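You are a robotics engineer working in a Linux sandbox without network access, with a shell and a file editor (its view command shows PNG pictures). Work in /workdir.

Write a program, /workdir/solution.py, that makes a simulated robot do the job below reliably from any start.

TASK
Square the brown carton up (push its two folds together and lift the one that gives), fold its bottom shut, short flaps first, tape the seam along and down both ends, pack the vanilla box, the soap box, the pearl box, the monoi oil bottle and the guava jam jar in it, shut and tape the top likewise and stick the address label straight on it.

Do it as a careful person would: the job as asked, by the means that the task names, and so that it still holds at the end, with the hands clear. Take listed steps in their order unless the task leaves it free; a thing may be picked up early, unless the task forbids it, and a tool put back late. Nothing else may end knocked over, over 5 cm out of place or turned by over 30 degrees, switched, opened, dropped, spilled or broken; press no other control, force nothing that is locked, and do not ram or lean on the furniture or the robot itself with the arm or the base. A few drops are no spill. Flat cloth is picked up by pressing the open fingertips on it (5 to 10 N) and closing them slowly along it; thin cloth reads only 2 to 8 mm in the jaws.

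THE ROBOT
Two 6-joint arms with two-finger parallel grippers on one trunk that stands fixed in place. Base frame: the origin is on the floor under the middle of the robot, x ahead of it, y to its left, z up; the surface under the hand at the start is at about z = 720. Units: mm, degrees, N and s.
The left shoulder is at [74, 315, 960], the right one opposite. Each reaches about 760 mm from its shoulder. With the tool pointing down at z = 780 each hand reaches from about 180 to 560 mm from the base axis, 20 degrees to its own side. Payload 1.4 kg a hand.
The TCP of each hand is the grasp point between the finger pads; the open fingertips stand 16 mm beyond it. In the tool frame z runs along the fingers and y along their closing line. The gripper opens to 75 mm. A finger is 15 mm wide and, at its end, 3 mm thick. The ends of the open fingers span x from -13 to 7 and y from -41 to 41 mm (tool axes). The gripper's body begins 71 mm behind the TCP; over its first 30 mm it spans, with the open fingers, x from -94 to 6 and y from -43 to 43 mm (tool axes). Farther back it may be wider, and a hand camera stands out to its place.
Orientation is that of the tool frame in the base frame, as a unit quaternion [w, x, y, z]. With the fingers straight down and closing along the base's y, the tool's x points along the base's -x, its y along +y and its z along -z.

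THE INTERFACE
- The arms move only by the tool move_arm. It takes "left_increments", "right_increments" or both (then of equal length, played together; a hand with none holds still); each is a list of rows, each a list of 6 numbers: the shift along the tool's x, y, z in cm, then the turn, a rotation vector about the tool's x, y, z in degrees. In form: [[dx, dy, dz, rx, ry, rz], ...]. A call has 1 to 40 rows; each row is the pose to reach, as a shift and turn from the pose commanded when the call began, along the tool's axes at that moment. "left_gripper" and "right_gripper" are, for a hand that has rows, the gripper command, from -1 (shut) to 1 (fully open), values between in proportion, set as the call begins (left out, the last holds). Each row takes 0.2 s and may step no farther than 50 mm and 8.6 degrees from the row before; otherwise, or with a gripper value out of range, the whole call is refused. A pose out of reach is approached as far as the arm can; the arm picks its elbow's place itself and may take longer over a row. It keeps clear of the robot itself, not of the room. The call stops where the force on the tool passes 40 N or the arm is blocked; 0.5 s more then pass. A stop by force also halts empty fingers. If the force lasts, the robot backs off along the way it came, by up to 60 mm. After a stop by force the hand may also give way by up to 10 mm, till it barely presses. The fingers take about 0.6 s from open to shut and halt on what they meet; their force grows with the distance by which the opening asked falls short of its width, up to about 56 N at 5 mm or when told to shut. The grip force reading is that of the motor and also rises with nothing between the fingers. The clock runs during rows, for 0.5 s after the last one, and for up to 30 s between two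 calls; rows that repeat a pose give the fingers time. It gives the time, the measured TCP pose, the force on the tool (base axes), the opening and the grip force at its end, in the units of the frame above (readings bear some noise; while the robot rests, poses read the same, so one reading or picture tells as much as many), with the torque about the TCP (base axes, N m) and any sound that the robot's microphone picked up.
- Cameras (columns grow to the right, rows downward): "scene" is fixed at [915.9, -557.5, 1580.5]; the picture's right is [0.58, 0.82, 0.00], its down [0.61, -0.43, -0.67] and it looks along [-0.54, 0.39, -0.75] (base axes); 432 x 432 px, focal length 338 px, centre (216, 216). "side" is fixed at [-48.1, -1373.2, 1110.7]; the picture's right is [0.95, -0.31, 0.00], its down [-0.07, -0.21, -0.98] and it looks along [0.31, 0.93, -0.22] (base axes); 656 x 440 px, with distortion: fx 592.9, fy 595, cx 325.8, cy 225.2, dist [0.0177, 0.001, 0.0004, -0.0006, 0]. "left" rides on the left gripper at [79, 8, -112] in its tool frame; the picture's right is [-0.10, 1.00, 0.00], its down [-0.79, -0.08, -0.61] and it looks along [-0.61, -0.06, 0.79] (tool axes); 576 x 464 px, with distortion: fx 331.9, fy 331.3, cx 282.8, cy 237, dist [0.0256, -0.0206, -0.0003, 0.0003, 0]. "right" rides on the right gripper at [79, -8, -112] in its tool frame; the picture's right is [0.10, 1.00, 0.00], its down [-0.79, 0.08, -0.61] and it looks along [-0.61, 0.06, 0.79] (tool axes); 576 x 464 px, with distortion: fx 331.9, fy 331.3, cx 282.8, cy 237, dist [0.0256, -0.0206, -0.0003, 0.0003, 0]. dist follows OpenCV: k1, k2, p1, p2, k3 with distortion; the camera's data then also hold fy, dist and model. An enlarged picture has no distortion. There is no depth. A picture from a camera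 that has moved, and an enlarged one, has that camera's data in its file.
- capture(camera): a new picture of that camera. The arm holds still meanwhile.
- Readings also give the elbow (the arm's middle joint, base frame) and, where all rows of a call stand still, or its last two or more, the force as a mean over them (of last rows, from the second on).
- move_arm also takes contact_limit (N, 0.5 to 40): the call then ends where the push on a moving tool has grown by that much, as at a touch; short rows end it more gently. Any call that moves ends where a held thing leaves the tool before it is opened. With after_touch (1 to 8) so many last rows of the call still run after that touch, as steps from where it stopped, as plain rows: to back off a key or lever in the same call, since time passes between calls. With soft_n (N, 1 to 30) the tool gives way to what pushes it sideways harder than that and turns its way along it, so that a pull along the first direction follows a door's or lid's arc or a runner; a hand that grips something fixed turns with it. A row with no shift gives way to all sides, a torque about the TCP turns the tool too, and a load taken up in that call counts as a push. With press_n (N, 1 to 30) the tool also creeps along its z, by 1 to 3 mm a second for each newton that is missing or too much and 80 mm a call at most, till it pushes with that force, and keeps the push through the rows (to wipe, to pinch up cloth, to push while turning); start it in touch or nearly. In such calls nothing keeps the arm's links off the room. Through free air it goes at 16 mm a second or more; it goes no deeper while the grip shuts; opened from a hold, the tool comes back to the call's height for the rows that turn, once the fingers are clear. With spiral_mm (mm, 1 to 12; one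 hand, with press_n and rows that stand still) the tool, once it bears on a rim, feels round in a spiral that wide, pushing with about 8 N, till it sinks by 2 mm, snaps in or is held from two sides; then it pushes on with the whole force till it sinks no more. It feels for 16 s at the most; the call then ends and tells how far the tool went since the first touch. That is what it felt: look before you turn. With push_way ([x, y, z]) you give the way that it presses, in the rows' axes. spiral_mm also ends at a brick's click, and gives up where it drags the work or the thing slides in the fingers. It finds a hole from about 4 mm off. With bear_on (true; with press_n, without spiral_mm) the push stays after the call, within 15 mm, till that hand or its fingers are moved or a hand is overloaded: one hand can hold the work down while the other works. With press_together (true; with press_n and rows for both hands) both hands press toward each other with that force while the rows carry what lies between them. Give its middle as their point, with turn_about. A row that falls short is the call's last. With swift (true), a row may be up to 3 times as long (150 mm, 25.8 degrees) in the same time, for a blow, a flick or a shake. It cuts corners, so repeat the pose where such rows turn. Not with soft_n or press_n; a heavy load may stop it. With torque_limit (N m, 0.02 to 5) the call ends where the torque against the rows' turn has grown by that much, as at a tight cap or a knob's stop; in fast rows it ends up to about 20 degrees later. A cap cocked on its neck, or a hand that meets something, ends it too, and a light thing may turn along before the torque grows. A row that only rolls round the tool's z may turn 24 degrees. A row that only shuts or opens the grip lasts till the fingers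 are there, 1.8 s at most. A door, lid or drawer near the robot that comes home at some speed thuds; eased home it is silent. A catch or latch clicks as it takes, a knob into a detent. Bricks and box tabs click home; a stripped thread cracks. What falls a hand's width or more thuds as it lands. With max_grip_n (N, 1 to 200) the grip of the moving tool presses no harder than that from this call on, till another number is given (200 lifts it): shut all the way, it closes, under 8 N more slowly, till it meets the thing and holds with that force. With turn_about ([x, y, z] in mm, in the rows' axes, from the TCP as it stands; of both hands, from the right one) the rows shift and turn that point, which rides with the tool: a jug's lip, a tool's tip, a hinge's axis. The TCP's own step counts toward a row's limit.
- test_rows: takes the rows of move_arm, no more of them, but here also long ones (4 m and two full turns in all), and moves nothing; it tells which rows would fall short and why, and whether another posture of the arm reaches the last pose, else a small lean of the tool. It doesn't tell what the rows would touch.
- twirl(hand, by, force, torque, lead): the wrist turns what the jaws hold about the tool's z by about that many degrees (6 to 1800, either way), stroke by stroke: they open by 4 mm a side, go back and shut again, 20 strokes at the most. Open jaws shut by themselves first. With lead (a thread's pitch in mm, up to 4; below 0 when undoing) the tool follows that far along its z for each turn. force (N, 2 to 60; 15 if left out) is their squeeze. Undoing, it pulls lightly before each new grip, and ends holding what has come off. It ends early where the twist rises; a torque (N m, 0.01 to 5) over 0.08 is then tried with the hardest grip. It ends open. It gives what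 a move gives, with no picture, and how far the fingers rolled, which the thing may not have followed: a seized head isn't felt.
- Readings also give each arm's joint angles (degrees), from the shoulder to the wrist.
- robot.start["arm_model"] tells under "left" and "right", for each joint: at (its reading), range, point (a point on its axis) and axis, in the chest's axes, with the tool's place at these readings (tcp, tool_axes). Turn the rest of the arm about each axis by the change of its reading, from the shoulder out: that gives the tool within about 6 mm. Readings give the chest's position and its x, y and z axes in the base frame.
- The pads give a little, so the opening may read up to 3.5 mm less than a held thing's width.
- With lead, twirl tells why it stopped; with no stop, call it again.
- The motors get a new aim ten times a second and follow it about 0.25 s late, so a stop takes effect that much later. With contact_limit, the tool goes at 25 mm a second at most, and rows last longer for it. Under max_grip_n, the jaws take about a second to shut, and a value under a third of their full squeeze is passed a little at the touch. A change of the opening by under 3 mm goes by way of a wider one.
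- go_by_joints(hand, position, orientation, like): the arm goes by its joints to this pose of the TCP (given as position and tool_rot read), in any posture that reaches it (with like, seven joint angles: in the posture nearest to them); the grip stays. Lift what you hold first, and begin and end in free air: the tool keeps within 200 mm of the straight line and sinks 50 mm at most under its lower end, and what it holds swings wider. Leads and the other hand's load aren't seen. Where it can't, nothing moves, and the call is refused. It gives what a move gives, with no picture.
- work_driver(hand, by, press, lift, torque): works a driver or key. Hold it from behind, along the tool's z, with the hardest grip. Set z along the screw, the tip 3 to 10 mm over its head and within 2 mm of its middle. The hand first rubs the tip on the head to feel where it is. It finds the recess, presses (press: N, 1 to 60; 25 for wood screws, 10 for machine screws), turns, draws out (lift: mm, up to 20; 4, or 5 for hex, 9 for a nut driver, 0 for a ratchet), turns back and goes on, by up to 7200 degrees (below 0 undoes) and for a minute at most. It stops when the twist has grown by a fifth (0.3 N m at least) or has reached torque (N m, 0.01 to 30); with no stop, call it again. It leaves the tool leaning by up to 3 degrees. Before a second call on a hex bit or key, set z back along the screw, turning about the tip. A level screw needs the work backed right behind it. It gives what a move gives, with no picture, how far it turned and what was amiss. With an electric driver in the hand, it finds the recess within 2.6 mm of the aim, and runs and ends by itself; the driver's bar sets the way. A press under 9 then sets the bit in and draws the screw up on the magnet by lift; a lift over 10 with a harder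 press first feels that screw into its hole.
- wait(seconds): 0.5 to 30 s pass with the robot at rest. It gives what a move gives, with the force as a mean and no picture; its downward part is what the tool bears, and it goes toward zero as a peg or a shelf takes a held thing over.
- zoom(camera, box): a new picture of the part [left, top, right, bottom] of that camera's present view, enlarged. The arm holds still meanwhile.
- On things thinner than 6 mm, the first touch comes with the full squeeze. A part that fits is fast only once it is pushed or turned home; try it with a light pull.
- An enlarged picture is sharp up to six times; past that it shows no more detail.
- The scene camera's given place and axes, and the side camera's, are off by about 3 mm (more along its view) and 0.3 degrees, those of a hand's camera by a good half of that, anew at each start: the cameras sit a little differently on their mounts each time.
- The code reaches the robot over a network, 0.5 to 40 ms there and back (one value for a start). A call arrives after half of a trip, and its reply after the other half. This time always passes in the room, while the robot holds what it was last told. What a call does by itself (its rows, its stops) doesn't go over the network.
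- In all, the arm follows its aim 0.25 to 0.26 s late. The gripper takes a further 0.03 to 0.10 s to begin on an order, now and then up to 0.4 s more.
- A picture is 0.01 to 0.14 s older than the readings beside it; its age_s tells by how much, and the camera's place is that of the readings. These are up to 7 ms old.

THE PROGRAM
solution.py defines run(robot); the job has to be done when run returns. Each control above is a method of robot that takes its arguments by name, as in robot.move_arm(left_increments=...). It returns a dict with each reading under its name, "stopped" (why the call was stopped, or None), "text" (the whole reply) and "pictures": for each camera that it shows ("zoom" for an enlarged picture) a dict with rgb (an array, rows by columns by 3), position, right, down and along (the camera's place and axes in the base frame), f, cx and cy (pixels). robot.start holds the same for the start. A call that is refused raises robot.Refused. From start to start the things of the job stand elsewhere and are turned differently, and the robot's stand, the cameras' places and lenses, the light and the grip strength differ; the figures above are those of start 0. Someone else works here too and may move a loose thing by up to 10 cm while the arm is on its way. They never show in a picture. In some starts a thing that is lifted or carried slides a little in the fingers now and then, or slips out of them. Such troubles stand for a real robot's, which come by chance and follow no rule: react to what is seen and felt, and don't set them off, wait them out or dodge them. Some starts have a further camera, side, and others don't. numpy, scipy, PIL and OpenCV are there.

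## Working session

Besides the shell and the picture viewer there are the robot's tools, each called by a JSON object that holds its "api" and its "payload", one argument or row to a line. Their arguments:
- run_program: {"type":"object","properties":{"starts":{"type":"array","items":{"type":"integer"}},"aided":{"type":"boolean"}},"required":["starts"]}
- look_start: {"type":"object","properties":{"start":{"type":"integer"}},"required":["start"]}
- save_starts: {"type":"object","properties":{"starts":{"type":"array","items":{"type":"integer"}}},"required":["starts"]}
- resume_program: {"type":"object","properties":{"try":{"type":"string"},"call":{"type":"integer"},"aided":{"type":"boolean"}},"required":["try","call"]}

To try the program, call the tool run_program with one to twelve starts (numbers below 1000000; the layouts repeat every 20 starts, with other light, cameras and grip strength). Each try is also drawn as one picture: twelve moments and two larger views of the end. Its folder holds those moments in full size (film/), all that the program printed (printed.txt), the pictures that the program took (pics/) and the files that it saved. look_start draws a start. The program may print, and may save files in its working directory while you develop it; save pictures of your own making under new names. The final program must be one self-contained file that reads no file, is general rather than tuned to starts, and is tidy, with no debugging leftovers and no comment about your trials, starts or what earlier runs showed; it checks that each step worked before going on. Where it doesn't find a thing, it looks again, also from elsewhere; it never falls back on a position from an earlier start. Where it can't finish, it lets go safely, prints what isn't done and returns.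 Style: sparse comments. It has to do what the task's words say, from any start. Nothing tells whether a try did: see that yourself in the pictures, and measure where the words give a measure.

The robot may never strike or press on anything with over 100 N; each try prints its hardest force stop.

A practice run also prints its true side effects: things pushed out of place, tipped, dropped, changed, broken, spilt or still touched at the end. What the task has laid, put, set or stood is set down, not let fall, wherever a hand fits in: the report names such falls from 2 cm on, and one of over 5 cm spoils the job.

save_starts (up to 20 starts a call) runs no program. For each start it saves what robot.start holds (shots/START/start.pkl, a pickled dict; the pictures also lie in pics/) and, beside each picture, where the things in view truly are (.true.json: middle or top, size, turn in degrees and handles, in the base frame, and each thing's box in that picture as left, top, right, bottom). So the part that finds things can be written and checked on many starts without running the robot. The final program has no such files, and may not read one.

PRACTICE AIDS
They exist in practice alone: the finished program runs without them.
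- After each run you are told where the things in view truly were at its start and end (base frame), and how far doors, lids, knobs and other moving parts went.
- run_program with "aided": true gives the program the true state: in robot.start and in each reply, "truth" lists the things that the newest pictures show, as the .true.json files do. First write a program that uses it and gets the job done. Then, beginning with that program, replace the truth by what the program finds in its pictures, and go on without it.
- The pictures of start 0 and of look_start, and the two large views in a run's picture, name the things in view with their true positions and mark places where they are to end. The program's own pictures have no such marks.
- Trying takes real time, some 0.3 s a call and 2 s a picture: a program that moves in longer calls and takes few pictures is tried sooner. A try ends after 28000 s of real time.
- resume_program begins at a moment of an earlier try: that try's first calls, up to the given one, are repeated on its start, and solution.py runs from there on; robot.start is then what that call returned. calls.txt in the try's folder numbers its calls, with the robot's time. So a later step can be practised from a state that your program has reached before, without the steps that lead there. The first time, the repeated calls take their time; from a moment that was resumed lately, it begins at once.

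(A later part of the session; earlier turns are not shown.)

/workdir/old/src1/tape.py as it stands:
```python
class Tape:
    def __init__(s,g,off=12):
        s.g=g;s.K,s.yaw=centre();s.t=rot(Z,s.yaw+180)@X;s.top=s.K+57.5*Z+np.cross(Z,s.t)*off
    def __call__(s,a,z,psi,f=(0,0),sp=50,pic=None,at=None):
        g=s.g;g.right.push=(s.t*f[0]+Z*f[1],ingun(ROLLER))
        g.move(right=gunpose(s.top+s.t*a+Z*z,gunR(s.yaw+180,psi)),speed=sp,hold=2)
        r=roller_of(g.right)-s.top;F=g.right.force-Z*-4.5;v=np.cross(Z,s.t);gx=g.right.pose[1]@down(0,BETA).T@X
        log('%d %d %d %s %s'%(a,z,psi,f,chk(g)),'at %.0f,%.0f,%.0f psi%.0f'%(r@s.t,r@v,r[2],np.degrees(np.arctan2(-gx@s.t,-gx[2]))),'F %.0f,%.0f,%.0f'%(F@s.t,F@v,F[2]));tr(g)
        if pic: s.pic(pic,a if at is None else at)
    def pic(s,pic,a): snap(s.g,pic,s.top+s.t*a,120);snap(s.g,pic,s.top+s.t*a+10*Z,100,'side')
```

```bash
cd /workdir; cat src/fold.py
```

```text
# Squaring, turning and folding the carton

FORK = 24.0
CORNER = vec(7, 0, 16)
SQUARING = {"left": 0, "right": FORK}


def stop_pose(carton, along, pitch, out=0.0, up=0.0):
    """The shut fingertips on the table, against the left fold."""
    return tip(carton.floor(along, 125 + out, up), rz(carton.yaw) @ rx(-30) @ down(0, pitch), CORNER)


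def fork_pose(carton, along, pitch, angle, out=0.0, up=0.0, lean=None):
    """The parted fingers astride the right fold, when the walls stand at this angle."""
    lean = lean or np.interp(angle, (15, 70, 90, 135), (10, 35, 40, 25))
    t, l = np.radians([max(angle, 1), lean])
    inner = min(FORK / np.cos(l), FORK * (np.sin(l) / np.tan(t) + np.cos(l)) - CARD * np.sin(t))
    point = carton.floor(along, inner - out - LENGTH / 2 - WIDTH * np.cos(t), 7 + WIDTH * np.sin(t) + up)
    return tip(point, rz(carton.yaw) @ rx(lean) @ down(0, pitch), CORNER + FORK / 2 * Y)


def slid(carton, a=0.0, b=0.0):
    return carton.moved(carton.place + rz(carton.yaw) @ vec(a, b, 0))


class Turn:
    """A way to take the carton between the fingertips of both hands, turn it end over end and set it down elsewhere.

    A grip is the opening, how far the hand slants toward the wall, and its lean and its roll at the start and at the end.
    """

    def __init__(self, stance, yaw, half, heights, ahead, force, pairs):
        self.stance, self.yaw, self.half, self.heights, self.ahead, self.force, self.pairs = stance, yaw, half, heights, ahead, force, pairs
        self.drop = 7 * (stance == "legs")

    def hand(self, side, place, grip, height, part, gap=0.0):
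        width, slant, leans, rolls = grip
        s, (middle, R) = SIGN[side], standing(place, TABLE + height)
        point = middle + R @ vec(self.ahead * part, s * (self.half + gap), 0)
        axes = R @ ry(-np.interp(part, (0, 1), leans)) @ rx(-s * slant) @ down() @ rz(-s * np.interp(part, (0, 1), rolls))
        return touching(point, axes, s * R[:, 1]) if width else tip(point, axes)

    def path(self, side, start, end, grip):
        low, high, last = self.heights
        return ([self.hand(side, start, grip, low + up, 0, gap) for up, gap in ((30, 35), (0, 15), (0, 0))]
                + [self.hand(side, start + (end - start) * u, grip, min(high, low + 50 + 150 * u), u) for u in np.linspace(0, 1, 7)]
                + [self.hand(side, end, grip, min(last + up, max(high, last + up * (gap > 0))), 1, gap) for up, gap in ((24, 0), (self.drop, 0), (self.drop, 20), (30, 50))])

    def result(self, place):
        return Carton(place + self.yaw * Z, self.stance, 90.0)


# The open hand turns with the wall and keeps the tube from shearing; the shut one is its pivot
SPANNING = [(60, slant, (lean, lean - 90), (roll, roll)) for roll in (-90, 90) for slant in (58, 68) for lean in (55, 45, 65, 75)]
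PIVOTING = [(0, slant, (lean, lean), (-20, -20)) for slant in (45, 35) for lean in (20, 35, 5)]
ROLLING = [(0, 55, (55 + lean, lean), (roll - 55, roll + 95)) for lean in (0, 10, 20, -10) for roll in (0, -12, -24)]
PUSHING = [(0, 50, (lean, lean), (0, 0)) for lean in (20, 30, 40, 10)]
FLIP = Turn("legs", 90, 123, (112, 199, 141), 25, 10, [(SPANNING, PIVOTING), (PIVOTING, SPANNING)])
OVER = Turn("upright", 0, 88, (126, 197, 70), 0, 6.5, [(ROLLING, ROLLING)])
SLIDE = Turn("upright", 0, 88, (62, 62, 62), 0, 7.5, [(PUSHING, PUSHING)])


def flap_of(carton, side, short):
    return max((1, 3) if short else (0, 2), key=lambda k: SIGN[side] * carton.outward(k)[1])


def flap_pose(carton, side, short, option, angle, reach=None, gap=0.0):
    """The shut fingertips on the outer face of the flap on this hand's side; a reach below 0 is on its wall."""
    s, k, (lean, turn, along) = SIGN[side], flap_of(carton, side, short), option
    ahead = heading(carton.outward(k)) - 90 * s
    if short:
        R = leaning(ahead, lean) @ down(ahead - s * (90 - turn), np.interp(angle, (0, 100, 150), (46, 46, 12)))
    else:
        R = rz(ahead) @ rx(-s * (28 + turn)) @ down(0, 25 + lean)
    reach = (66 if short else np.interp(angle, (45, 90), (74, 62))) if reach is None else reach
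    point, normal = carton.on_flap(k, angle, reach, -s * along)
    return touching(point + (CARD / 2 + gap) * normal, R, normal)


def pinch_pose(carton, k, way, pitch, along, up=0.0):
    return carton.on_flap(k, carton.flaps[0, k], 68, along)[0] + up * Z, down(carton.yaw + way, pitch)


class Folder(Bench):
    def squaring_room(self, carton, along, left_pitch, right_pitch, shift):
        there = slid(carton, b=-shift)
        stops = [stop_pose(c, along, left_pitch, *at) for c, at in ((carton, (5, 60)), (carton, (5, 0)), (carton, ()), (there, (0, 14)))]
        forks = [fork_pose(c, along, right_pitch, *at) for c, at in ((carton, (carton.walls, 8, 60)), (carton, (carton.walls, 8)), (carton, (88,)), (there, (88,)))]
        yield self.room({"left": stops, "right": forks}, SQUARING)
        yield self.room({"right": [fork_pose(there, along, right_pitch, angle) for angle in (110, 135)]}, FORK, alone=True)
        yield self.distance(block_balls(there.moved(walls=135).bulk(), 40), ("carton", "poster")) + 25

    def plan_squaring(self, carton):
        return self.choose(lambda *option: self.squaring_room(carton, *option), (0, -25, 25, -45), (0, 15, 30), (0, 15, 30),
                           (110,) if carton.walls < 5 else (0, 55, 110), cost=lambda a, l, r, shift: 0.04 * (abs(a) + l + r) + 0.01 * shift)

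    def slide_flat(self, a, b):
        """Slides the flat carton along the table under the fingertips of both hands."""
        def poses(carton, up):
            return {side: tip(carton.floor(-10, across, 11 + up), down(carton.yaw - 15 * SIGN[side], 25), CORNER)
                    for side, across in (("left", 50), ("right", -210))}

        self.approach(lambda: (poses(self.carton, 80), None))
        self.move(**poses(self.carton, 0), speed=60)
        for arm in self.arm.values():
            arm.push = -8 * Z, TIP
        self.move(**poses(self.carton, 0), hold=1)
        self.note_carton(slid(self.carton, a, b))
        for arm in self.arm.values():
            arm.push = rz(self.carton.yaw) @ unit(vec(a, b, 0)) * 4 - 8 * Z, TIP
        self.move(**poses(self.carton, 0), speed=40, hold=1)
        self.relax()
        self.move(**poses(self.carton, 80))
        self.see_carton()

    def make_room(self):
        """Slides the flat carton to where the hands can get at both of its folds."""
        def score(a, b):
            carton = slid(self.carton, a, b)
            yield self.free(carton) + 8
            yield self.plan_squaring(carton)[1]

        for _ in range(2):
            if self.carton.walls < 5 and self.plan_squaring(self.carton)[1] < 6:
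                by, _ = self.choose(score, (0, -30, -60, 25), (0, -25, 25, -50, 50), cost=lambda a, b: 0.04 * np.hypot(a, b))
                if any(by):
                    self.slide_flat(*by)

    def raise_walls(self, squeeze):
        """Pushes the folds together, lifts the right one and holds the walls well past square till the creases have set."""
        def plan():
            self.make_room()
            along, left_pitch, right_pitch, _ = option = self.plan_squaring(self.carton)[0]
            return {"left": stop_pose(self.carton, along, left_pitch, 8, 90),
                    "right": fork_pose(self.carton, along, right_pitch, self.carton.walls, 8, 90)}, option

        def stop(*at):
            return stop_pose(carton, along, left_pitch, *at)

        def fork(*at, **lean):
            return fork_pose(carton, along, right_pitch, *at, **lean)

        def lift(angle, inward, onward, *stop_at):
            force = rz(carton.yaw) @ rx(-angle) @ vec(0, inward, onward)
            self.right.push = force, TIP
            if not stop_at:
                return self.go("right", fork(angle), speed=60, hold=1)
            self.left.push = force * vec(-1, -1, 0) - Z * (stop_at[1] < 2), TIP
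            self.move(stop(*stop_at), fork(angle), speed=60, hold=1)

        def closing():
            """By how much the hands are nearer to each other than they were told."""
            return (self.right.miss - self.left.miss) @ across

        def give_up():
            self.relax()
            self.move(*(shifted(arm.pose, 60 * Z + 15 * SIGN[side] * across) for side, arm in self.arm.items()))
            self.home()

        along, left_pitch, right_pitch, shift = self.approach(plan, SQUARING, loose=(12, 4, 4))
        carton, start, across = self.carton, self.carton.walls, rz(self.carton.yaw) @ Y
        self.move(stop(6, 20), fork(start, 8, 20))
        self.settle("left", "right")
        self.move(stop(3, -1), fork(start, 8, -6), speed=40)
        self.move(stop(-1, 0), fork(start, -3, -6), speed=40)
        if start < 12:
            for force, up in ((5, -6), (10, -4), (10, 10), (squeeze - 4, 12), (squeeze, 12)):
                self.left.push, self.right.push = (-force * across - Z, TIP), (force * across, TIP)
                self.move(stop(0, 1), fork(start, 0, up), speed=40, hold=1)
                if closing() > 35:
                    return give_up()
        for angle, force in ((12, squeeze - 2), (25, 11), (45, 8), (65, 7), (88, 5)):
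            if angle > min(start, 87):
                lift(angle, force, 2, 0, 1)
                if closing() > 55:
                    return give_up()
        if shift:
            lift(92, 2, 2, 0, 15)
            carton = slid(carton, b=-shift)
            inward = 0
            for _ in range(4):
                lift(92, 2, 2, -inward, 15)
                inward -= closing()
                if closing() > -8:
                    break
            p, R = self.left.pose
            carton = slid(carton, b=(p + R @ CORNER - carton.centre) @ across - 126)
        self.right.push = -6 * Z, TIP
        self.relax("left")
        self.move([stop(30, 40), stop(90, 190)], fork(94))
        self.note_carton(carton.moved(walls=92.0))
        self.home("left")
        for angle, force in ((100, 6), (118, 4), (135, 3)):
            lift(angle, force, 2)
        self.wait(30)
        self.relax()
        self.go("right", [fork(angle, 0, 12, lean=30) for angle in (125, 110, 100, 90)] + [fork(90, 15, 40, lean=30)], speed=80)
        self.home("right")

    def square(self):
        for squeeze in (18, 21, 21, 24, 24):
            before = self.carton
            self.raise_walls(squeeze)
            self.see_carton(loose=(20, 4, 4), others=[before.moved(walls=angle) for angle in (2.0, 26.0)])
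            if abs(self.carton.walls - 92) < 9:
                return
        raise Trouble("the carton does not stay square")

    def plan_turn(self, turn, place):
        """The grip of each hand for taking the carton there, and the room that leaves."""
        def best(side, grips):
            return self.choose(lambda grip: self.room({side: turn.path(side, self.carton.place, place, grip)}, grip[0], alone=True), grips, enough=25)

        plans = max(([best(side, grips) for side, grips in zip(SIGN, pair)] for pair in turn.pairs), key=lambda plans: min(room for _, room in plans))
        return {side: plan[0][0] for side, plan in zip(SIGN, plans)}, min(room for _, room in plans)

    def turn_carton(self, turn, suits, *ranges):
        """Turns the carton with both hands and sets it down where it suits what comes next."""
        def score(*place):
            yield self.free(turn.result(vec(*place)))
            yield self.plan_turn(turn, vec(*place))[1] - 5
            yield from suits(turn.result(vec(*place)))

        def plan():
            place = vec(*self.choose(score, *ranges)[0])
            grips = self.plan_turn(turn, place)[0]
            widths.update({side: grip[0] for side, grip in grips.items()})
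            return {side: turn.path(side, self.carton.place, place, grip)[0] for side, grip in grips.items()}, (place, grips)

        def follow(k, squeeze=0, **options):
            """The hands sag under the load, which each step makes up for; the squeeze magnifies a difference between them."""
            across = rz(np.interp(k, (3, 9), (start[2], place[2]))) @ Y
            for side, arm in self.arm.items():
                arm.push = (-SIGN[side] * squeeze * across + 0.7 * Z * (2 < k < 11), TIP) if squeeze else None
            moved = self.move(**{side: shifted(path[k], trim[side] * (squeeze > 0)) for side, path in paths.items()}, **options)
            misses = {side: arm.miss + trim[side] for side, arm in self.arm.items()}
            for side in SIGN if k > 2 else ():
                miss = 0.43 * misses[side] + 0.17 * misses[OTHER[side]]
                trim[side] = np.clip(trim[side] - miss + across * (miss @ across), -20, 20)
            return moved

        widths, trim = {}, {side: 0 * X for side in SIGN}
        place, grips = self.approach(plan, widths)
        start = self.carton.place
        paths = {side: turn.path(side, start, place, grip) for side, grip in grips.items()}
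        lead = max(self.arm[side].lead(pose, (turn.force * Y, TIP)) for side, path in paths.items() for pose in path[2:12])
        force = turn.force * min(1, 72 / lead)
        follow(1)
        self.settle("left", "right")
        if (follow(2, speed=30) and follow(2, force, hold=2) and follow(3, force, speed=50)
                and all(follow(k, force, speed=70, turn=30) for k in range(4, 11)) and follow(11, force, speed=30, hold=1)):
            follow(12, speed=60)
            follow(13)
        else:
            self.relax()
            self.move(**{side: shifted(arm.pose, vec(0, 70 * SIGN[side], 30)) for side, arm in self.arm.items()}, speed=60)
        self.note_carton(turn.result(place))

    def stand_up(self):
        """Stands the carton on its top flaps, bottom up."""
        for _ in range(3):
            before = self.carton
            self.turn_carton(FLIP, self.short_room, self.edge_range(390, 100), (0, 30, -30, 60, -60), (0, 10, -10))
            self.see_carton(loose=(8, 8, 4), others=[before])
            if self.carton.stance == "legs":
                return
        raise Trouble("the carton does not stand on its end")

    def edge_range(self, best, inset):
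        """Distances from the robot at which the carton may stand, the better ones first."""
        return sorted(np.arange(max(self.edge + inset, 310), max(self.edge + 240, 470), 20), key=lambda x: abs(x - best))

    def flap_room(self, carton, side, short, option):
        k, panels = flap_of(carton, side, short), carton.blocks()
        path = [flap_pose(carton, side, short, option, angle) for angle in ((50, 90, 120, 145) if short else (50, 90))]
        path += [flap_pose(carton, side, short, option, 0, reach, 25) for reach in (-8, 70)]
        return self.room({side: path}, alone=True, also=[panels[4 + (k + 1) % 4], panels[4 + (k + 3) % 4]] if short else ())

    def plan_flaps(self, carton, short):
        """For each hand how it is best held to fold its flap, and the room that leaves."""
        ranges = ((0, 10, 20), (0, 20), (0, -20, 20)) if short else ((0, 12, -12), (0, 10), (0, -30))
        plans = {side: self.choose(lambda *option: self.flap_room(carton, side, short, option), *ranges,
                                   cost=lambda lean, turn, along: 0.1 * (abs(lean) + turn + abs(along))) for side in SIGN}
        return {side: plan[0] for side, plan in plans.items()}, min(plan[1] for plan in plans.values())

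    def short_room(self, carton):
        yield 40 - 2 * abs(wrap(carton.yaw - 90, 180))
        yield self.plan_flaps(carton.moved(flaps=carton.flaps * [[0], [1]]), True)[1]

    def come_to_flaps(self, short, reaches):
        """Brings the hands to their flaps, so far from the creases; gives the way each is held."""
        def poses(options, gap, up=0):
            angles = {side: self.carton.flaps[0, flap_of(self.carton, side, short)] for side in SIGN}
            return {side: shifted(flap_pose(self.carton, side, short, options[side], angles[side], reach, gap), up * Z)
                    for side, reach in reaches.items()}

        def plan():
            options = self.plan_flaps(self.carton, short)[0]
            return poses(options, 45, 25), options

        options = self.approach(plan)
        self.move(**poses(options, 14), speed=80)
        self.settle("left", "right")
        self.move(**poses(options, 0), speed=40)
        return options

    def fold_short(self):
        """Folds both short flaps, then bends each well into the carton while the other is held, so that they stay down."""
        def press(**plans):
            for side, (angles, reach, force) in plans.items():
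                self.arm[side].push = -force * self.carton.on_flap(flap_of(self.carton, side, True), angles[-1], 0)[1], TIP
            self.move(**{side: [flap_pose(self.carton, side, True, options[side], angle, reach) for angle in angles]
                         for side, (angles, reach, _) in plans.items()}, speed=80, hold=1)

        def rest(side):
            return self.carton.flaps[0, flap_of(self.carton, side, True)]

        for attempt in range(4):
            options = self.come_to_flaps(True, {"left": 66, "right": 66})
            for angle in (15, 40, 65, 90):
                if angle > min(map(rest, SIGN)):
                    press(**{side: ([max(angle - k, rest(side)) for k in (10, 0)], 64, 4.5 * (angle > rest(side) + 10)) for side in SIGN})
            for side in SIGN:
                if rest(side) < 87:
                    press(**{side: ([100], 66, 3), OTHER[side]: ([104], 48, 5)})
                    press(**{side: ([115, 130, 145, 153 + 3 * attempt], 66, 3)})
                    self.wait(12)
                    press(**{side: ([130, 110], 60, 1)})
            self.relax()
            self.move(**{side: [flap_pose(self.carton, side, True, options[side], angle, 55, gap) for angle, gap in ((95, 8), (70, 25), (40, 55))]
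                         for side in SIGN}, speed=80)
            self.carton.flaps[0, 1::2] = 92
            self.see_carton("left", "right", loose=(4, 20, 4))
            if rest("left") > 86.5 - 2 * attempt and rest("right") > 81 - 2 * attempt:
                return
        raise Trouble("the short flaps do not stay down")

    def drag_path(self, place, side, k, way, pitch, along):
        return [pinch_pose(self.carton.moved(self.carton.place + (place - self.carton.place) * u), k, way, pitch, along, up)
                for u, up in ((0, 0), (0, 45), (0.25, 20), (0.5, 20), (0.75, 20), (1, 45), (1, 0))]

    def plan_drag(self, place):
        """The best way to take the carton there by a long flap."""
        ways = [way for way in (0, 180) if abs(wrap((self.carton.yaw + place[2]) / 2 + way)) < 110]
        return self.choose(lambda side, *option: self.room({side: self.drag_path(place, side, *option)}, 40, alone=True),
                           SIGN, (0, 2), ways, (30, 15, 45), (0, -50, 50), cost=lambda side, k, way, pitch, along: 0.05 * abs(pitch - 30) + 0.06 * abs(along))

    def drag(self, place, lift):
        def plan():
            side, *option = self.plan_drag(place)[0]
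            self.home(OTHER[side])
            return {side: pinch_pose(self.carton, *option, 75)}, (side, option)

        side, option = self.approach(plan, 50)
        path = self.drag_path(place, side, *option)
        self.go(side, path[1])
        self.settle(side)
        self.go(side, path[0], speed=60)
        if self.grip(side, 0, 25) > 1:
            self.go(side, [shifted(path[0], lift * Z)] + [shifted(pose, (lift - 20) * Z) for pose in path[2:5]] + [shifted(path[6], lift * Z)], speed=70, turn=25)
            self.go(side, shifted(path[6], -Z), speed=35, hold=1)
            self.note_carton(self.carton.moved(place))
        self.grip(side, 50)
        self.go(side, shifted(self.arm[side].aim, 55 * Z))
        self.see_carton(side)

    def step_toward(self, goal):
        """The goal, or a place on the way to it, to which the carton can be taken in one go."""
        def place(part, dx, dy):
            return self.carton.place + (goal - self.carton.place) * part + vec(dx, dy, 0)

        def score(*option):
            for u in (1, 0.75, 0.5, 0.25):
                yield self.free(self.carton.moved(self.carton.place + (place(*option) - self.carton.place) * u)) + 6
            yield self.plan_drag(place(*option))[1]

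        parts = (1, 0.5) if abs(goal[2] - self.carton.yaw) < 100 else (0.5,)
        return place(*self.choose(score, parts, (0, -30, 30), (0, -50, 50), enough=8, cost=lambda part, dx, dy: 6 * (1 - part) + 0.2 * np.hypot(dx, dy) * part ** 2)[0])

    def bring(self, suits, *ranges, lift=15, enough=12):
        """Moves the open carton till it stands where it suits what comes next."""
        def score(*place):
            yield self.free(self.carton.moved(place)) + enough - 12
            yield from suits(self.carton.moved(place))

        goal, room = self.choose(score, *ranges, enough=enough)
        for attempt in range(6):
            if all(part > min(room, enough) * (0.75 - 0.1 * attempt) - 1 for part in suits(self.carton)) or offset(self.carton.place, vec(*goal)) < 8:
                return
            self.drag(self.step_toward(vec(*goal)), lift)
        raise Trouble("the carton cannot be brought to its place")
```

```bash
cd /workdir; cat src/tape.py src/job.py
```

```text
# Shutting the long flaps and taping the seam

ROLLER = vec(141.5, -50.5, 29)
GUN_GRASP = vec(-47, -17, 24)
NOSE_DOWN = np.array([[0, 1, 0], [0, 0, -1], [-1, 0, 0]], float)
WALL = HALF_A + CARD / 2 + 12
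# The roller's way: along the seam, above the top, and the gun's lean. Leaning more at the far end, the gun's side
# plate would meet the edge; leaning less at the near end, its blade cuts the tape.
OVER_END = (145, 72, 24)
FAR_WALL = ((152, 24, 20), (147, -42, 13), (WALL, -42, 13), (WALL, -26, 14), (WALL, -11, 17))
FAR_EDGE = ((142, 4, 22), (134, 20, 26), (116, 20, 28))
NEAR_EDGE = ((-122, 20, 37), (-143, 15, 43), (-144, -11, 48), (-WALL, -11, 48))
NEAR_WALL = ((-WALL, -48, 52),)
CUT = ((-WALL, -48, 44), (-138, -48, 36), (-141, -48, 28))
AWAY = ((-165, -40, 30), (-165, 40, 30))
SEAM_START, HALFWAY, PAST_PIN, SEAM_END = (109, 12, 28), (45, 12, 22), (-62, 12, 32), (-112, 12, 34)
HOLDING = 13
# For the sake of reach, the gun may be skewed and banked a little at the near and the far end
TWISTS = ((0, 0), (5, 0), (0, -7), (5, -7), (9, -7)), ((0, 0), (-5, 0), (-5, 7))


def gun_grasp(place, slant):
    origin, R = standing(place)
    return origin + R @ GUN_GRASP, R @ down(0, slant)


def gun_hold(slant):
    return relative(gun_grasp(0 * X, slant), standing(0 * X))


def roller_pose(carton, hold, twists, a, height, lean):
    (near_skew, near_bank), (far_skew, far_bank) = twists
    skew, bank = np.interp(a, (-120, 120), (near_skew, far_skew)), np.interp(a, (-135, -115, 115, 135), (near_bank, 0, 0, far_bank))
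    return carrying(hold, carton.top(a, 0, height), rz(carton.yaw + skew) @ rx(bank) @ ry(-lean) @ NOSE_DOWN, ROLLER)


def straddle_pose(carton, turn, pitch, height, along=-72):
    """The open fingers, one on each long flap."""
    return tip(carton.top(along, 0, height), down(carton.yaw + turn, pitch), vec(6, 0, 16))


def pin_pose(carton, turn, pitch, height):
    return tip(carton.top(50, 48, height), down(carton.yaw + turn, pitch), CORNER)


def tape_share(views, carton, end):
    """How much of the seam (0) or of the wall at one end (-1, 1) is redder along its middle than beside it; None if it is not seen."""
    spots = [(end * (WALL - 12), -depth) for depth in range(12, 36, 4)] if end else [(a, 0) for a in range(-108, 109, 9)]
    points = np.array([[carton.top(a, b, height) for b in (-9, 9, -42, 42)] for a, height in spots])
    normal, redder = (end * rz(carton.yaw) @ X if end else Z), []
    for view in views:
        if unit(view.p - points[0, 0]) @ normal > 0.2:
            colours = view.at(cv2.GaussianBlur(np.float32(view.rgb), (0, 0), 1.5) + 5, points)
            red = np.log(colours[..., 0] / colours[..., 1])
            redder.append(np.where(view.at(view.clear, points).all(1), red[:, :2].max(1) - red[:, 2:].mean(1), -np.inf))
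    redder = np.max(redder + [np.full(len(spots), -np.inf)], 0)
    seen = np.isfinite(redder)
    return (redder[seen] > 0.035).mean() if seen.mean() > 0.4 else None


class Taper(Folder):
    def plan_roller(self, carton, hold):
        """The gun's twists at both ends, and the room that they leave."""
        def score(rows, twist):
            path = [roller_pose(carton, hold, (twist, twist), *at) for at in rows]
            return self.room({"right": path}, 22, alone=True, held=balls)

        balls = KINDS["tape gun"].balls(hold)
        ends = (SEAM_END,) + NEAR_EDGE[1:3] + NEAR_WALL + CUT[-1:] + AWAY, (OVER_END,) + FAR_WALL[:2] + FAR_EDGE[:1]
        plans = [self.choose(lambda twist: score(rows, twist), twists, enough=22, cost=lambda twist: 0.6 * abs(twist[0]) + abs(twist[1]))
                 for rows, twists in zip(ends, TWISTS)]
        twists = [plan[0][0] for plan in plans]
        return twists, min(room for _, room in plans) - 0.3 * np.abs(twists).sum()

    def plan_slant(self, carton):
        def score(slant):
            yield self.plan_roller(carton, gun_hold(slant))[1]
            yield self.gun_room(carton, slant) + 10

        return self.choose(score, (34, 28, 22, 40), enough=22)

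    def plan_beside(self, carton, pose, width, rows, *ranges):
        """How the left hand is best held on the carton while the gun goes through these rows."""
        def score(*option):
            yield self.room({"left": [pose(carton, *option, 90)]}, width, alone=True) + 10
            yield 2 * self.room_to_push("left", pose(carton, *option, 0), (-HOLDING * Z, TIP))
            yield self.room({"left": [pose(carton, *option, height) for height in (0, 25) for _ in rows], "right": guns * 2},
                            {"left": width, "right": 22}, held=KINDS["tape gun"].balls(hold))

        hold = gun_hold(34)
        twists = self.plan_roller(carton, hold)[0]
        guns = [roller_pose(carton, hold, twists, *at) for at in rows]
        return self.choose(score, *ranges, enough=22)

    def plan_straddle(self, carton):
        return self.plan_beside(carton, straddle_pose, 60, (HALFWAY,), (0, -10, -20, 15, -30), (50, 55, 45))

    def plan_pin(self, carton):
        return self.plan_beside(carton, pin_pose, 0, (PAST_PIN,) + CUT[-1:] + AWAY, (-90, -70, -50), (38, 46, 28))

    def gun_room(self, carton, slant):
        pose = gun_grasp(self.places["tape gun"], slant)
        path = [pose, hover(pose), shifted(pose, 100 * Z)]
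        return self.room({"right": path}, 50, ("carton", "table", "tape gun"), True, [carton.bulk()])

    def tape_room(self, carton):
        carton = carton.moved(flaps=carton.flaps * [[0], [1]] + [[90], [0]])
        yield self.plan_slant(carton)[1]
        yield self.plan_flaps(carton, False)[1] + 8
        yield self.plan_straddle(carton)[1]
        yield self.plan_pin(carton)[1] + 16

    def fold_long(self, side, option, start, weight=0.0):
        """Folds a long flap. The other hand pushes against that, and the carton goes where it yields; or it presses down."""
        carton, other = self.carton, self.arm[OTHER[side]]
        angles = [start] + [angle for angle in (10, 20, 31, 43, 56, 72, 90) if angle > min(start + 5, 80)]
        for before, angle in zip(angles, angles[1:]):
            normal = carton.on_flap(flap_of(carton, side, False), (before + angle) / 2, 0)[1]
            if not weight and before < 50:
                self.carton = slid(carton, b=other.miss @ rz(carton.yaw)[:, 1])
            self.arm[side].push = -6.5 * normal, TIP
            other.push = (3 if weight else 6.5) * normal * vec(1, 1, 0) - weight * Z, TIP
            moved = self.move(**{side: flap_pose(self.carton, side, False, option, angle), other.side: other.aim}, speed=80, hold=1)
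            if not moved or (angle < 60 and (self.arm[side].miss - other.miss * (not weight)) @ normal > 22):
                return False
        return True

    def crease_long(self, first):
        """Folds the long flaps one after the other and holds them; let go, they spring back only halfway."""
        def angle(side):
            return self.carton.flaps[0, flap_of(self.carton, side, False)]

        second = OTHER[first]
        options = self.come_to_flaps(False, {first: 74, second: 35 if angle(second) < 20 else 10})
        folded = self.fold_long(first, options[first], angle(first))
        if folded:
            self.relax(second)
            self.arm[first].push = -12 * Z, TIP
            self.move(**{first: self.arm[first].aim, second: [flap_pose(self.carton, second, False, options[second], angle(second), *at)
                                                              for at in ((35, 14), (74, 14), (74, 0))]}, speed=80)
            folded = self.fold_long(second, options[second], angle(second), 14)
        if folded:
            self.wait(20)
        self.relax()
        way = ((75, 4), (55, 8), (35, 20), (20, 60)) if folded else ((20, 30), (10, 60))
        self.move(**{side: [flap_pose(self.carton, side, False, options[side], at, gap=gap) for at, gap in way] for side in SIGN}, speed=80)
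        self.carton.flaps[0, ::2] = 53 if folded else 15
        self.note_carton(self.carton)
        if not folded:
            self.see_carton("left", "right", loose=(1.5, 25, 4))

    def see_gun(self):
        """Looks how the gun lies in the hand; gives how well that fits."""
        gun = self.right
        gun.held = NOTHING
        view = self.shoot("left")
        gun.hold, quality = find_gun(view, gun.pose, gun.hold)
        gun.held = KINDS["tape gun"].balls(gun.hold)
        return quality

    def fetch_gun(self):
        """Brings the gun to the far end of the seam, before the camera of the left hand; gives its twists."""
        def plan():
            twists, room = self.plan_roller(self.carton, self.right.hold)
            return {"left": straddle_pose(self.carton, -15, 52, 95, -40), "right": roller_pose(self.carton, self.right.hold, twists, *OVER_END)}, room

        for _ in range(8):
            try:
                slant = self.plan_slant(self.carton)[0][0]
                if not self.pick("right", "tape gun", lambda place: gun_grasp(place, slant), 50, 22, 200):
                    if not self.gun_fell:
                        self.gun_rest = self.places["tape gun"]
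                    continue
                room = self.approach(plan, {"left": 75, "right": None}, loose=(1.5, 14, 4))
                if self.see_gun() > 0.2 and self.plan_roller(self.carton, self.right.hold)[1] > min(room, 6) - 8:
                    return self.plan_roller(self.carton, self.right.hold)[0]
                self.put("right", "tape gun", self.gun_rest, 50)
            except Slipped:
                self.gun_fell = True
                self.find_dropped("right", "tape gun")
        raise Trouble("the tape gun does not stay in the hand")

    def shut_long(self, straddle):
        """Presses both long flaps down with the left hand and tells whether they are shut."""
        sprung = self.carton.flaps[0, ::2].min() < 70
        self.go("left", straddle_pose(self.carton, *straddle, 55, -40), speed=80)
        self.settle("left")
        for height, width, weight in ((38, 75, 0), (25, 75, 5), (12, 64, 9), (0, 50, HOLDING)):
            self.left.push = -weight * Z * (sprung or height == 0), TIP
            self.go("left", straddle_pose(self.carton, *straddle, height, -40), width, speed=35, hold=1)
        self.carton.flaps[0] = 90
        return abs(self.left.miss[2] + 2) < 9

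    def tape(self):
        """Runs the tape up the far wall, along the seam and down the near wall, while the left hand keeps the carton still."""
        def roller():
            p, R = gun.pose
            return (p + R @ point - self.carton.top(0, 0, 0)) @ rz(self.carton.yaw)

        def roll(rows, onward=0, weight=0, against=0, left=None):
            gun.push = rz(self.carton.yaw) @ vec(onward, 0, -weight), point
            if self.left.push:
                self.left.push = rz(self.carton.yaw) @ vec(against, 0, -HOLDING), TIP
            self.move((left or self.left.aim) if self.left.push else None,
                      [roller_pose(self.carton, gun.hold, twists, *row) for row in rows], speed=50, turn=20, hold=1)

        gun, twists = self.right, self.fetch_gun()
        point, straddle = gun.hold[0] + gun.hold[1] @ ROLLER, self.plan_straddle(self.carton)[0]
        roll(FAR_WALL[:1])
        self.settle("right")
        if not (self.carton.shutting and self.shut_long(straddle)):
            return
        roll(FAR_WALL[1:3])
        roll(FAR_WALL[2:3], -5, against=3)
        sag = np.clip(FAR_WALL[2][1] - roller()[2], -5, 12)
        roll([(a, height + sag, lean) for a, height, lean in FAR_WALL[3:]], -5, against=3)
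        self.carton = slid(self.carton, np.clip(roller()[0] + 1.5 - WALL, -15, 15))
        for inward in (0, 12, 24):
            roll(FAR_EDGE, -0.5)
            a = FAR_EDGE[-1][0] + np.clip(SEAM_START[0] - roller()[0], -20, 5) - inward
            roll([(a, 18, SEAM_START[2]), (a, *SEAM_START[1:])], -0.5)
            roll([(a, *SEAM_START[1:])], -1, 8)
            if roller()[2] > 1:
                break
        roll([HALFWAY], -1.5, 9, -2, straddle_pose(self.carton, *straddle, 0))
        self.relax("left")
        self.go("left", [straddle_pose(self.carton, *straddle, 20), shifted(straddle_pose(self.carton, *straddle, 50), rz(self.carton.yaw) @ vec(-30, 130, 0))])
        self.home("left")
        roll([PAST_PIN], -1, 8)
        pin = self.plan_pin(self.carton)[0]
        self.travel("left", pin_pose(self.carton, *pin, 45), 0)
        self.go("left", pin_pose(self.carton, *pin, 0), speed=50)
        self.left.push, a = (-HOLDING * Z, TIP), SEAM_END[0] + 14
        for part in (1, 0.8, 0):
            roll([(a, *SEAM_END[1:])], 0, 7)
            a += part * np.clip(SEAM_END[0] - roller()[0], -20, 5)
        roll(NEAR_EDGE)
        roll(NEAR_EDGE[-1:], 5, 0.5, -4)
        roll(NEAR_WALL, 5, 1, -4)
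        roll(CUT, 5.5, 1, -4)
        roll(AWAY)

    def to_taping(self):
        self.bring(self.tape_room, self.edge_range(430, 90), (-140, -110, -170, -80, -200, -50, -230), (5, 0, 10, -5, 15, -10, 20),
                   lift=15 * (self.carton.stance == "legs"), enough=20)

    def taped(self):
        """Whether tape shows along the seam and down both ends."""
        self.home()
        shut, sprung = (self.carton.moved(flaps=np.array([[angle, 90, angle, 90], self.carton.flaps[1]])) for angle in (90, 53))
        self.note_carton(shut)
        self.see_carton(loose=(1.5, 1, 4), others=[sprung])
        carton = self.carton
        if carton.flaps[0, ::2].mean() < 75:
            return False
        views = [self.look("right", carton.top(-70, 0, -20), 330, 0, 22), self.zoom(carton.top(0, 0, -20), 190)]
        shares = [tape_share(views, carton, end) for end in (-1, 0, 1)]
        return all(share is None or share > 0.7 for share in shares)

    def seal(self):
        for first in ("left", "right") * 3:
            if not self.carton.shutting:
                self.crease_long(first)
            if not self.carton.shutting:
                continue
            try:
                self.tape()
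                self.relax()
                self.go("left", shifted(self.left.pose, 60 * Z))
                self.put("right", "tape gun", self.gun_rest, 50)
            except Slipped:
                self.relax()
                self.go("left", shifted(self.left.pose, 60 * Z))
                self.home("left")
                self.gun_fell = True
                self.find_dropped("right", "tape gun")
            if self.taped():
                return
        raise Trouble("the seam is not taped from end to end")


STAGES = (
    ("squaring the carton", ("survey", "square")),
    ("folding its bottom shut", ("stand_up", "fold_short")),
    ("taping the bottom", ("to_taping", "seal")),
    ("packing", ("turn_over", "pack_all")),
    ("shutting the top", ("to_short", "fold_short")),
    ("taping the top", ("to_taping", "seal")),
    ("labelling", ("to_label", "label")),
)


def run(robot):
    packer = Packer(robot)
    for k, (_, steps) in enumerate(STAGES):
        try:
            for step in steps:
                getattr(packer, step)()
        except (Trouble, robot.Refused) as trouble:
            print("Stopped: %s. Not done: %s." % (trouble, ", ".join(what for what, _ in STAGES[k:])))
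            try:
                packer.give_up()
            except (Trouble, robot.Refused) as trouble:
                print("The hands are not clear: %s." % trouble)
            return
    print("The parcel is packed, taped and labelled.")
```

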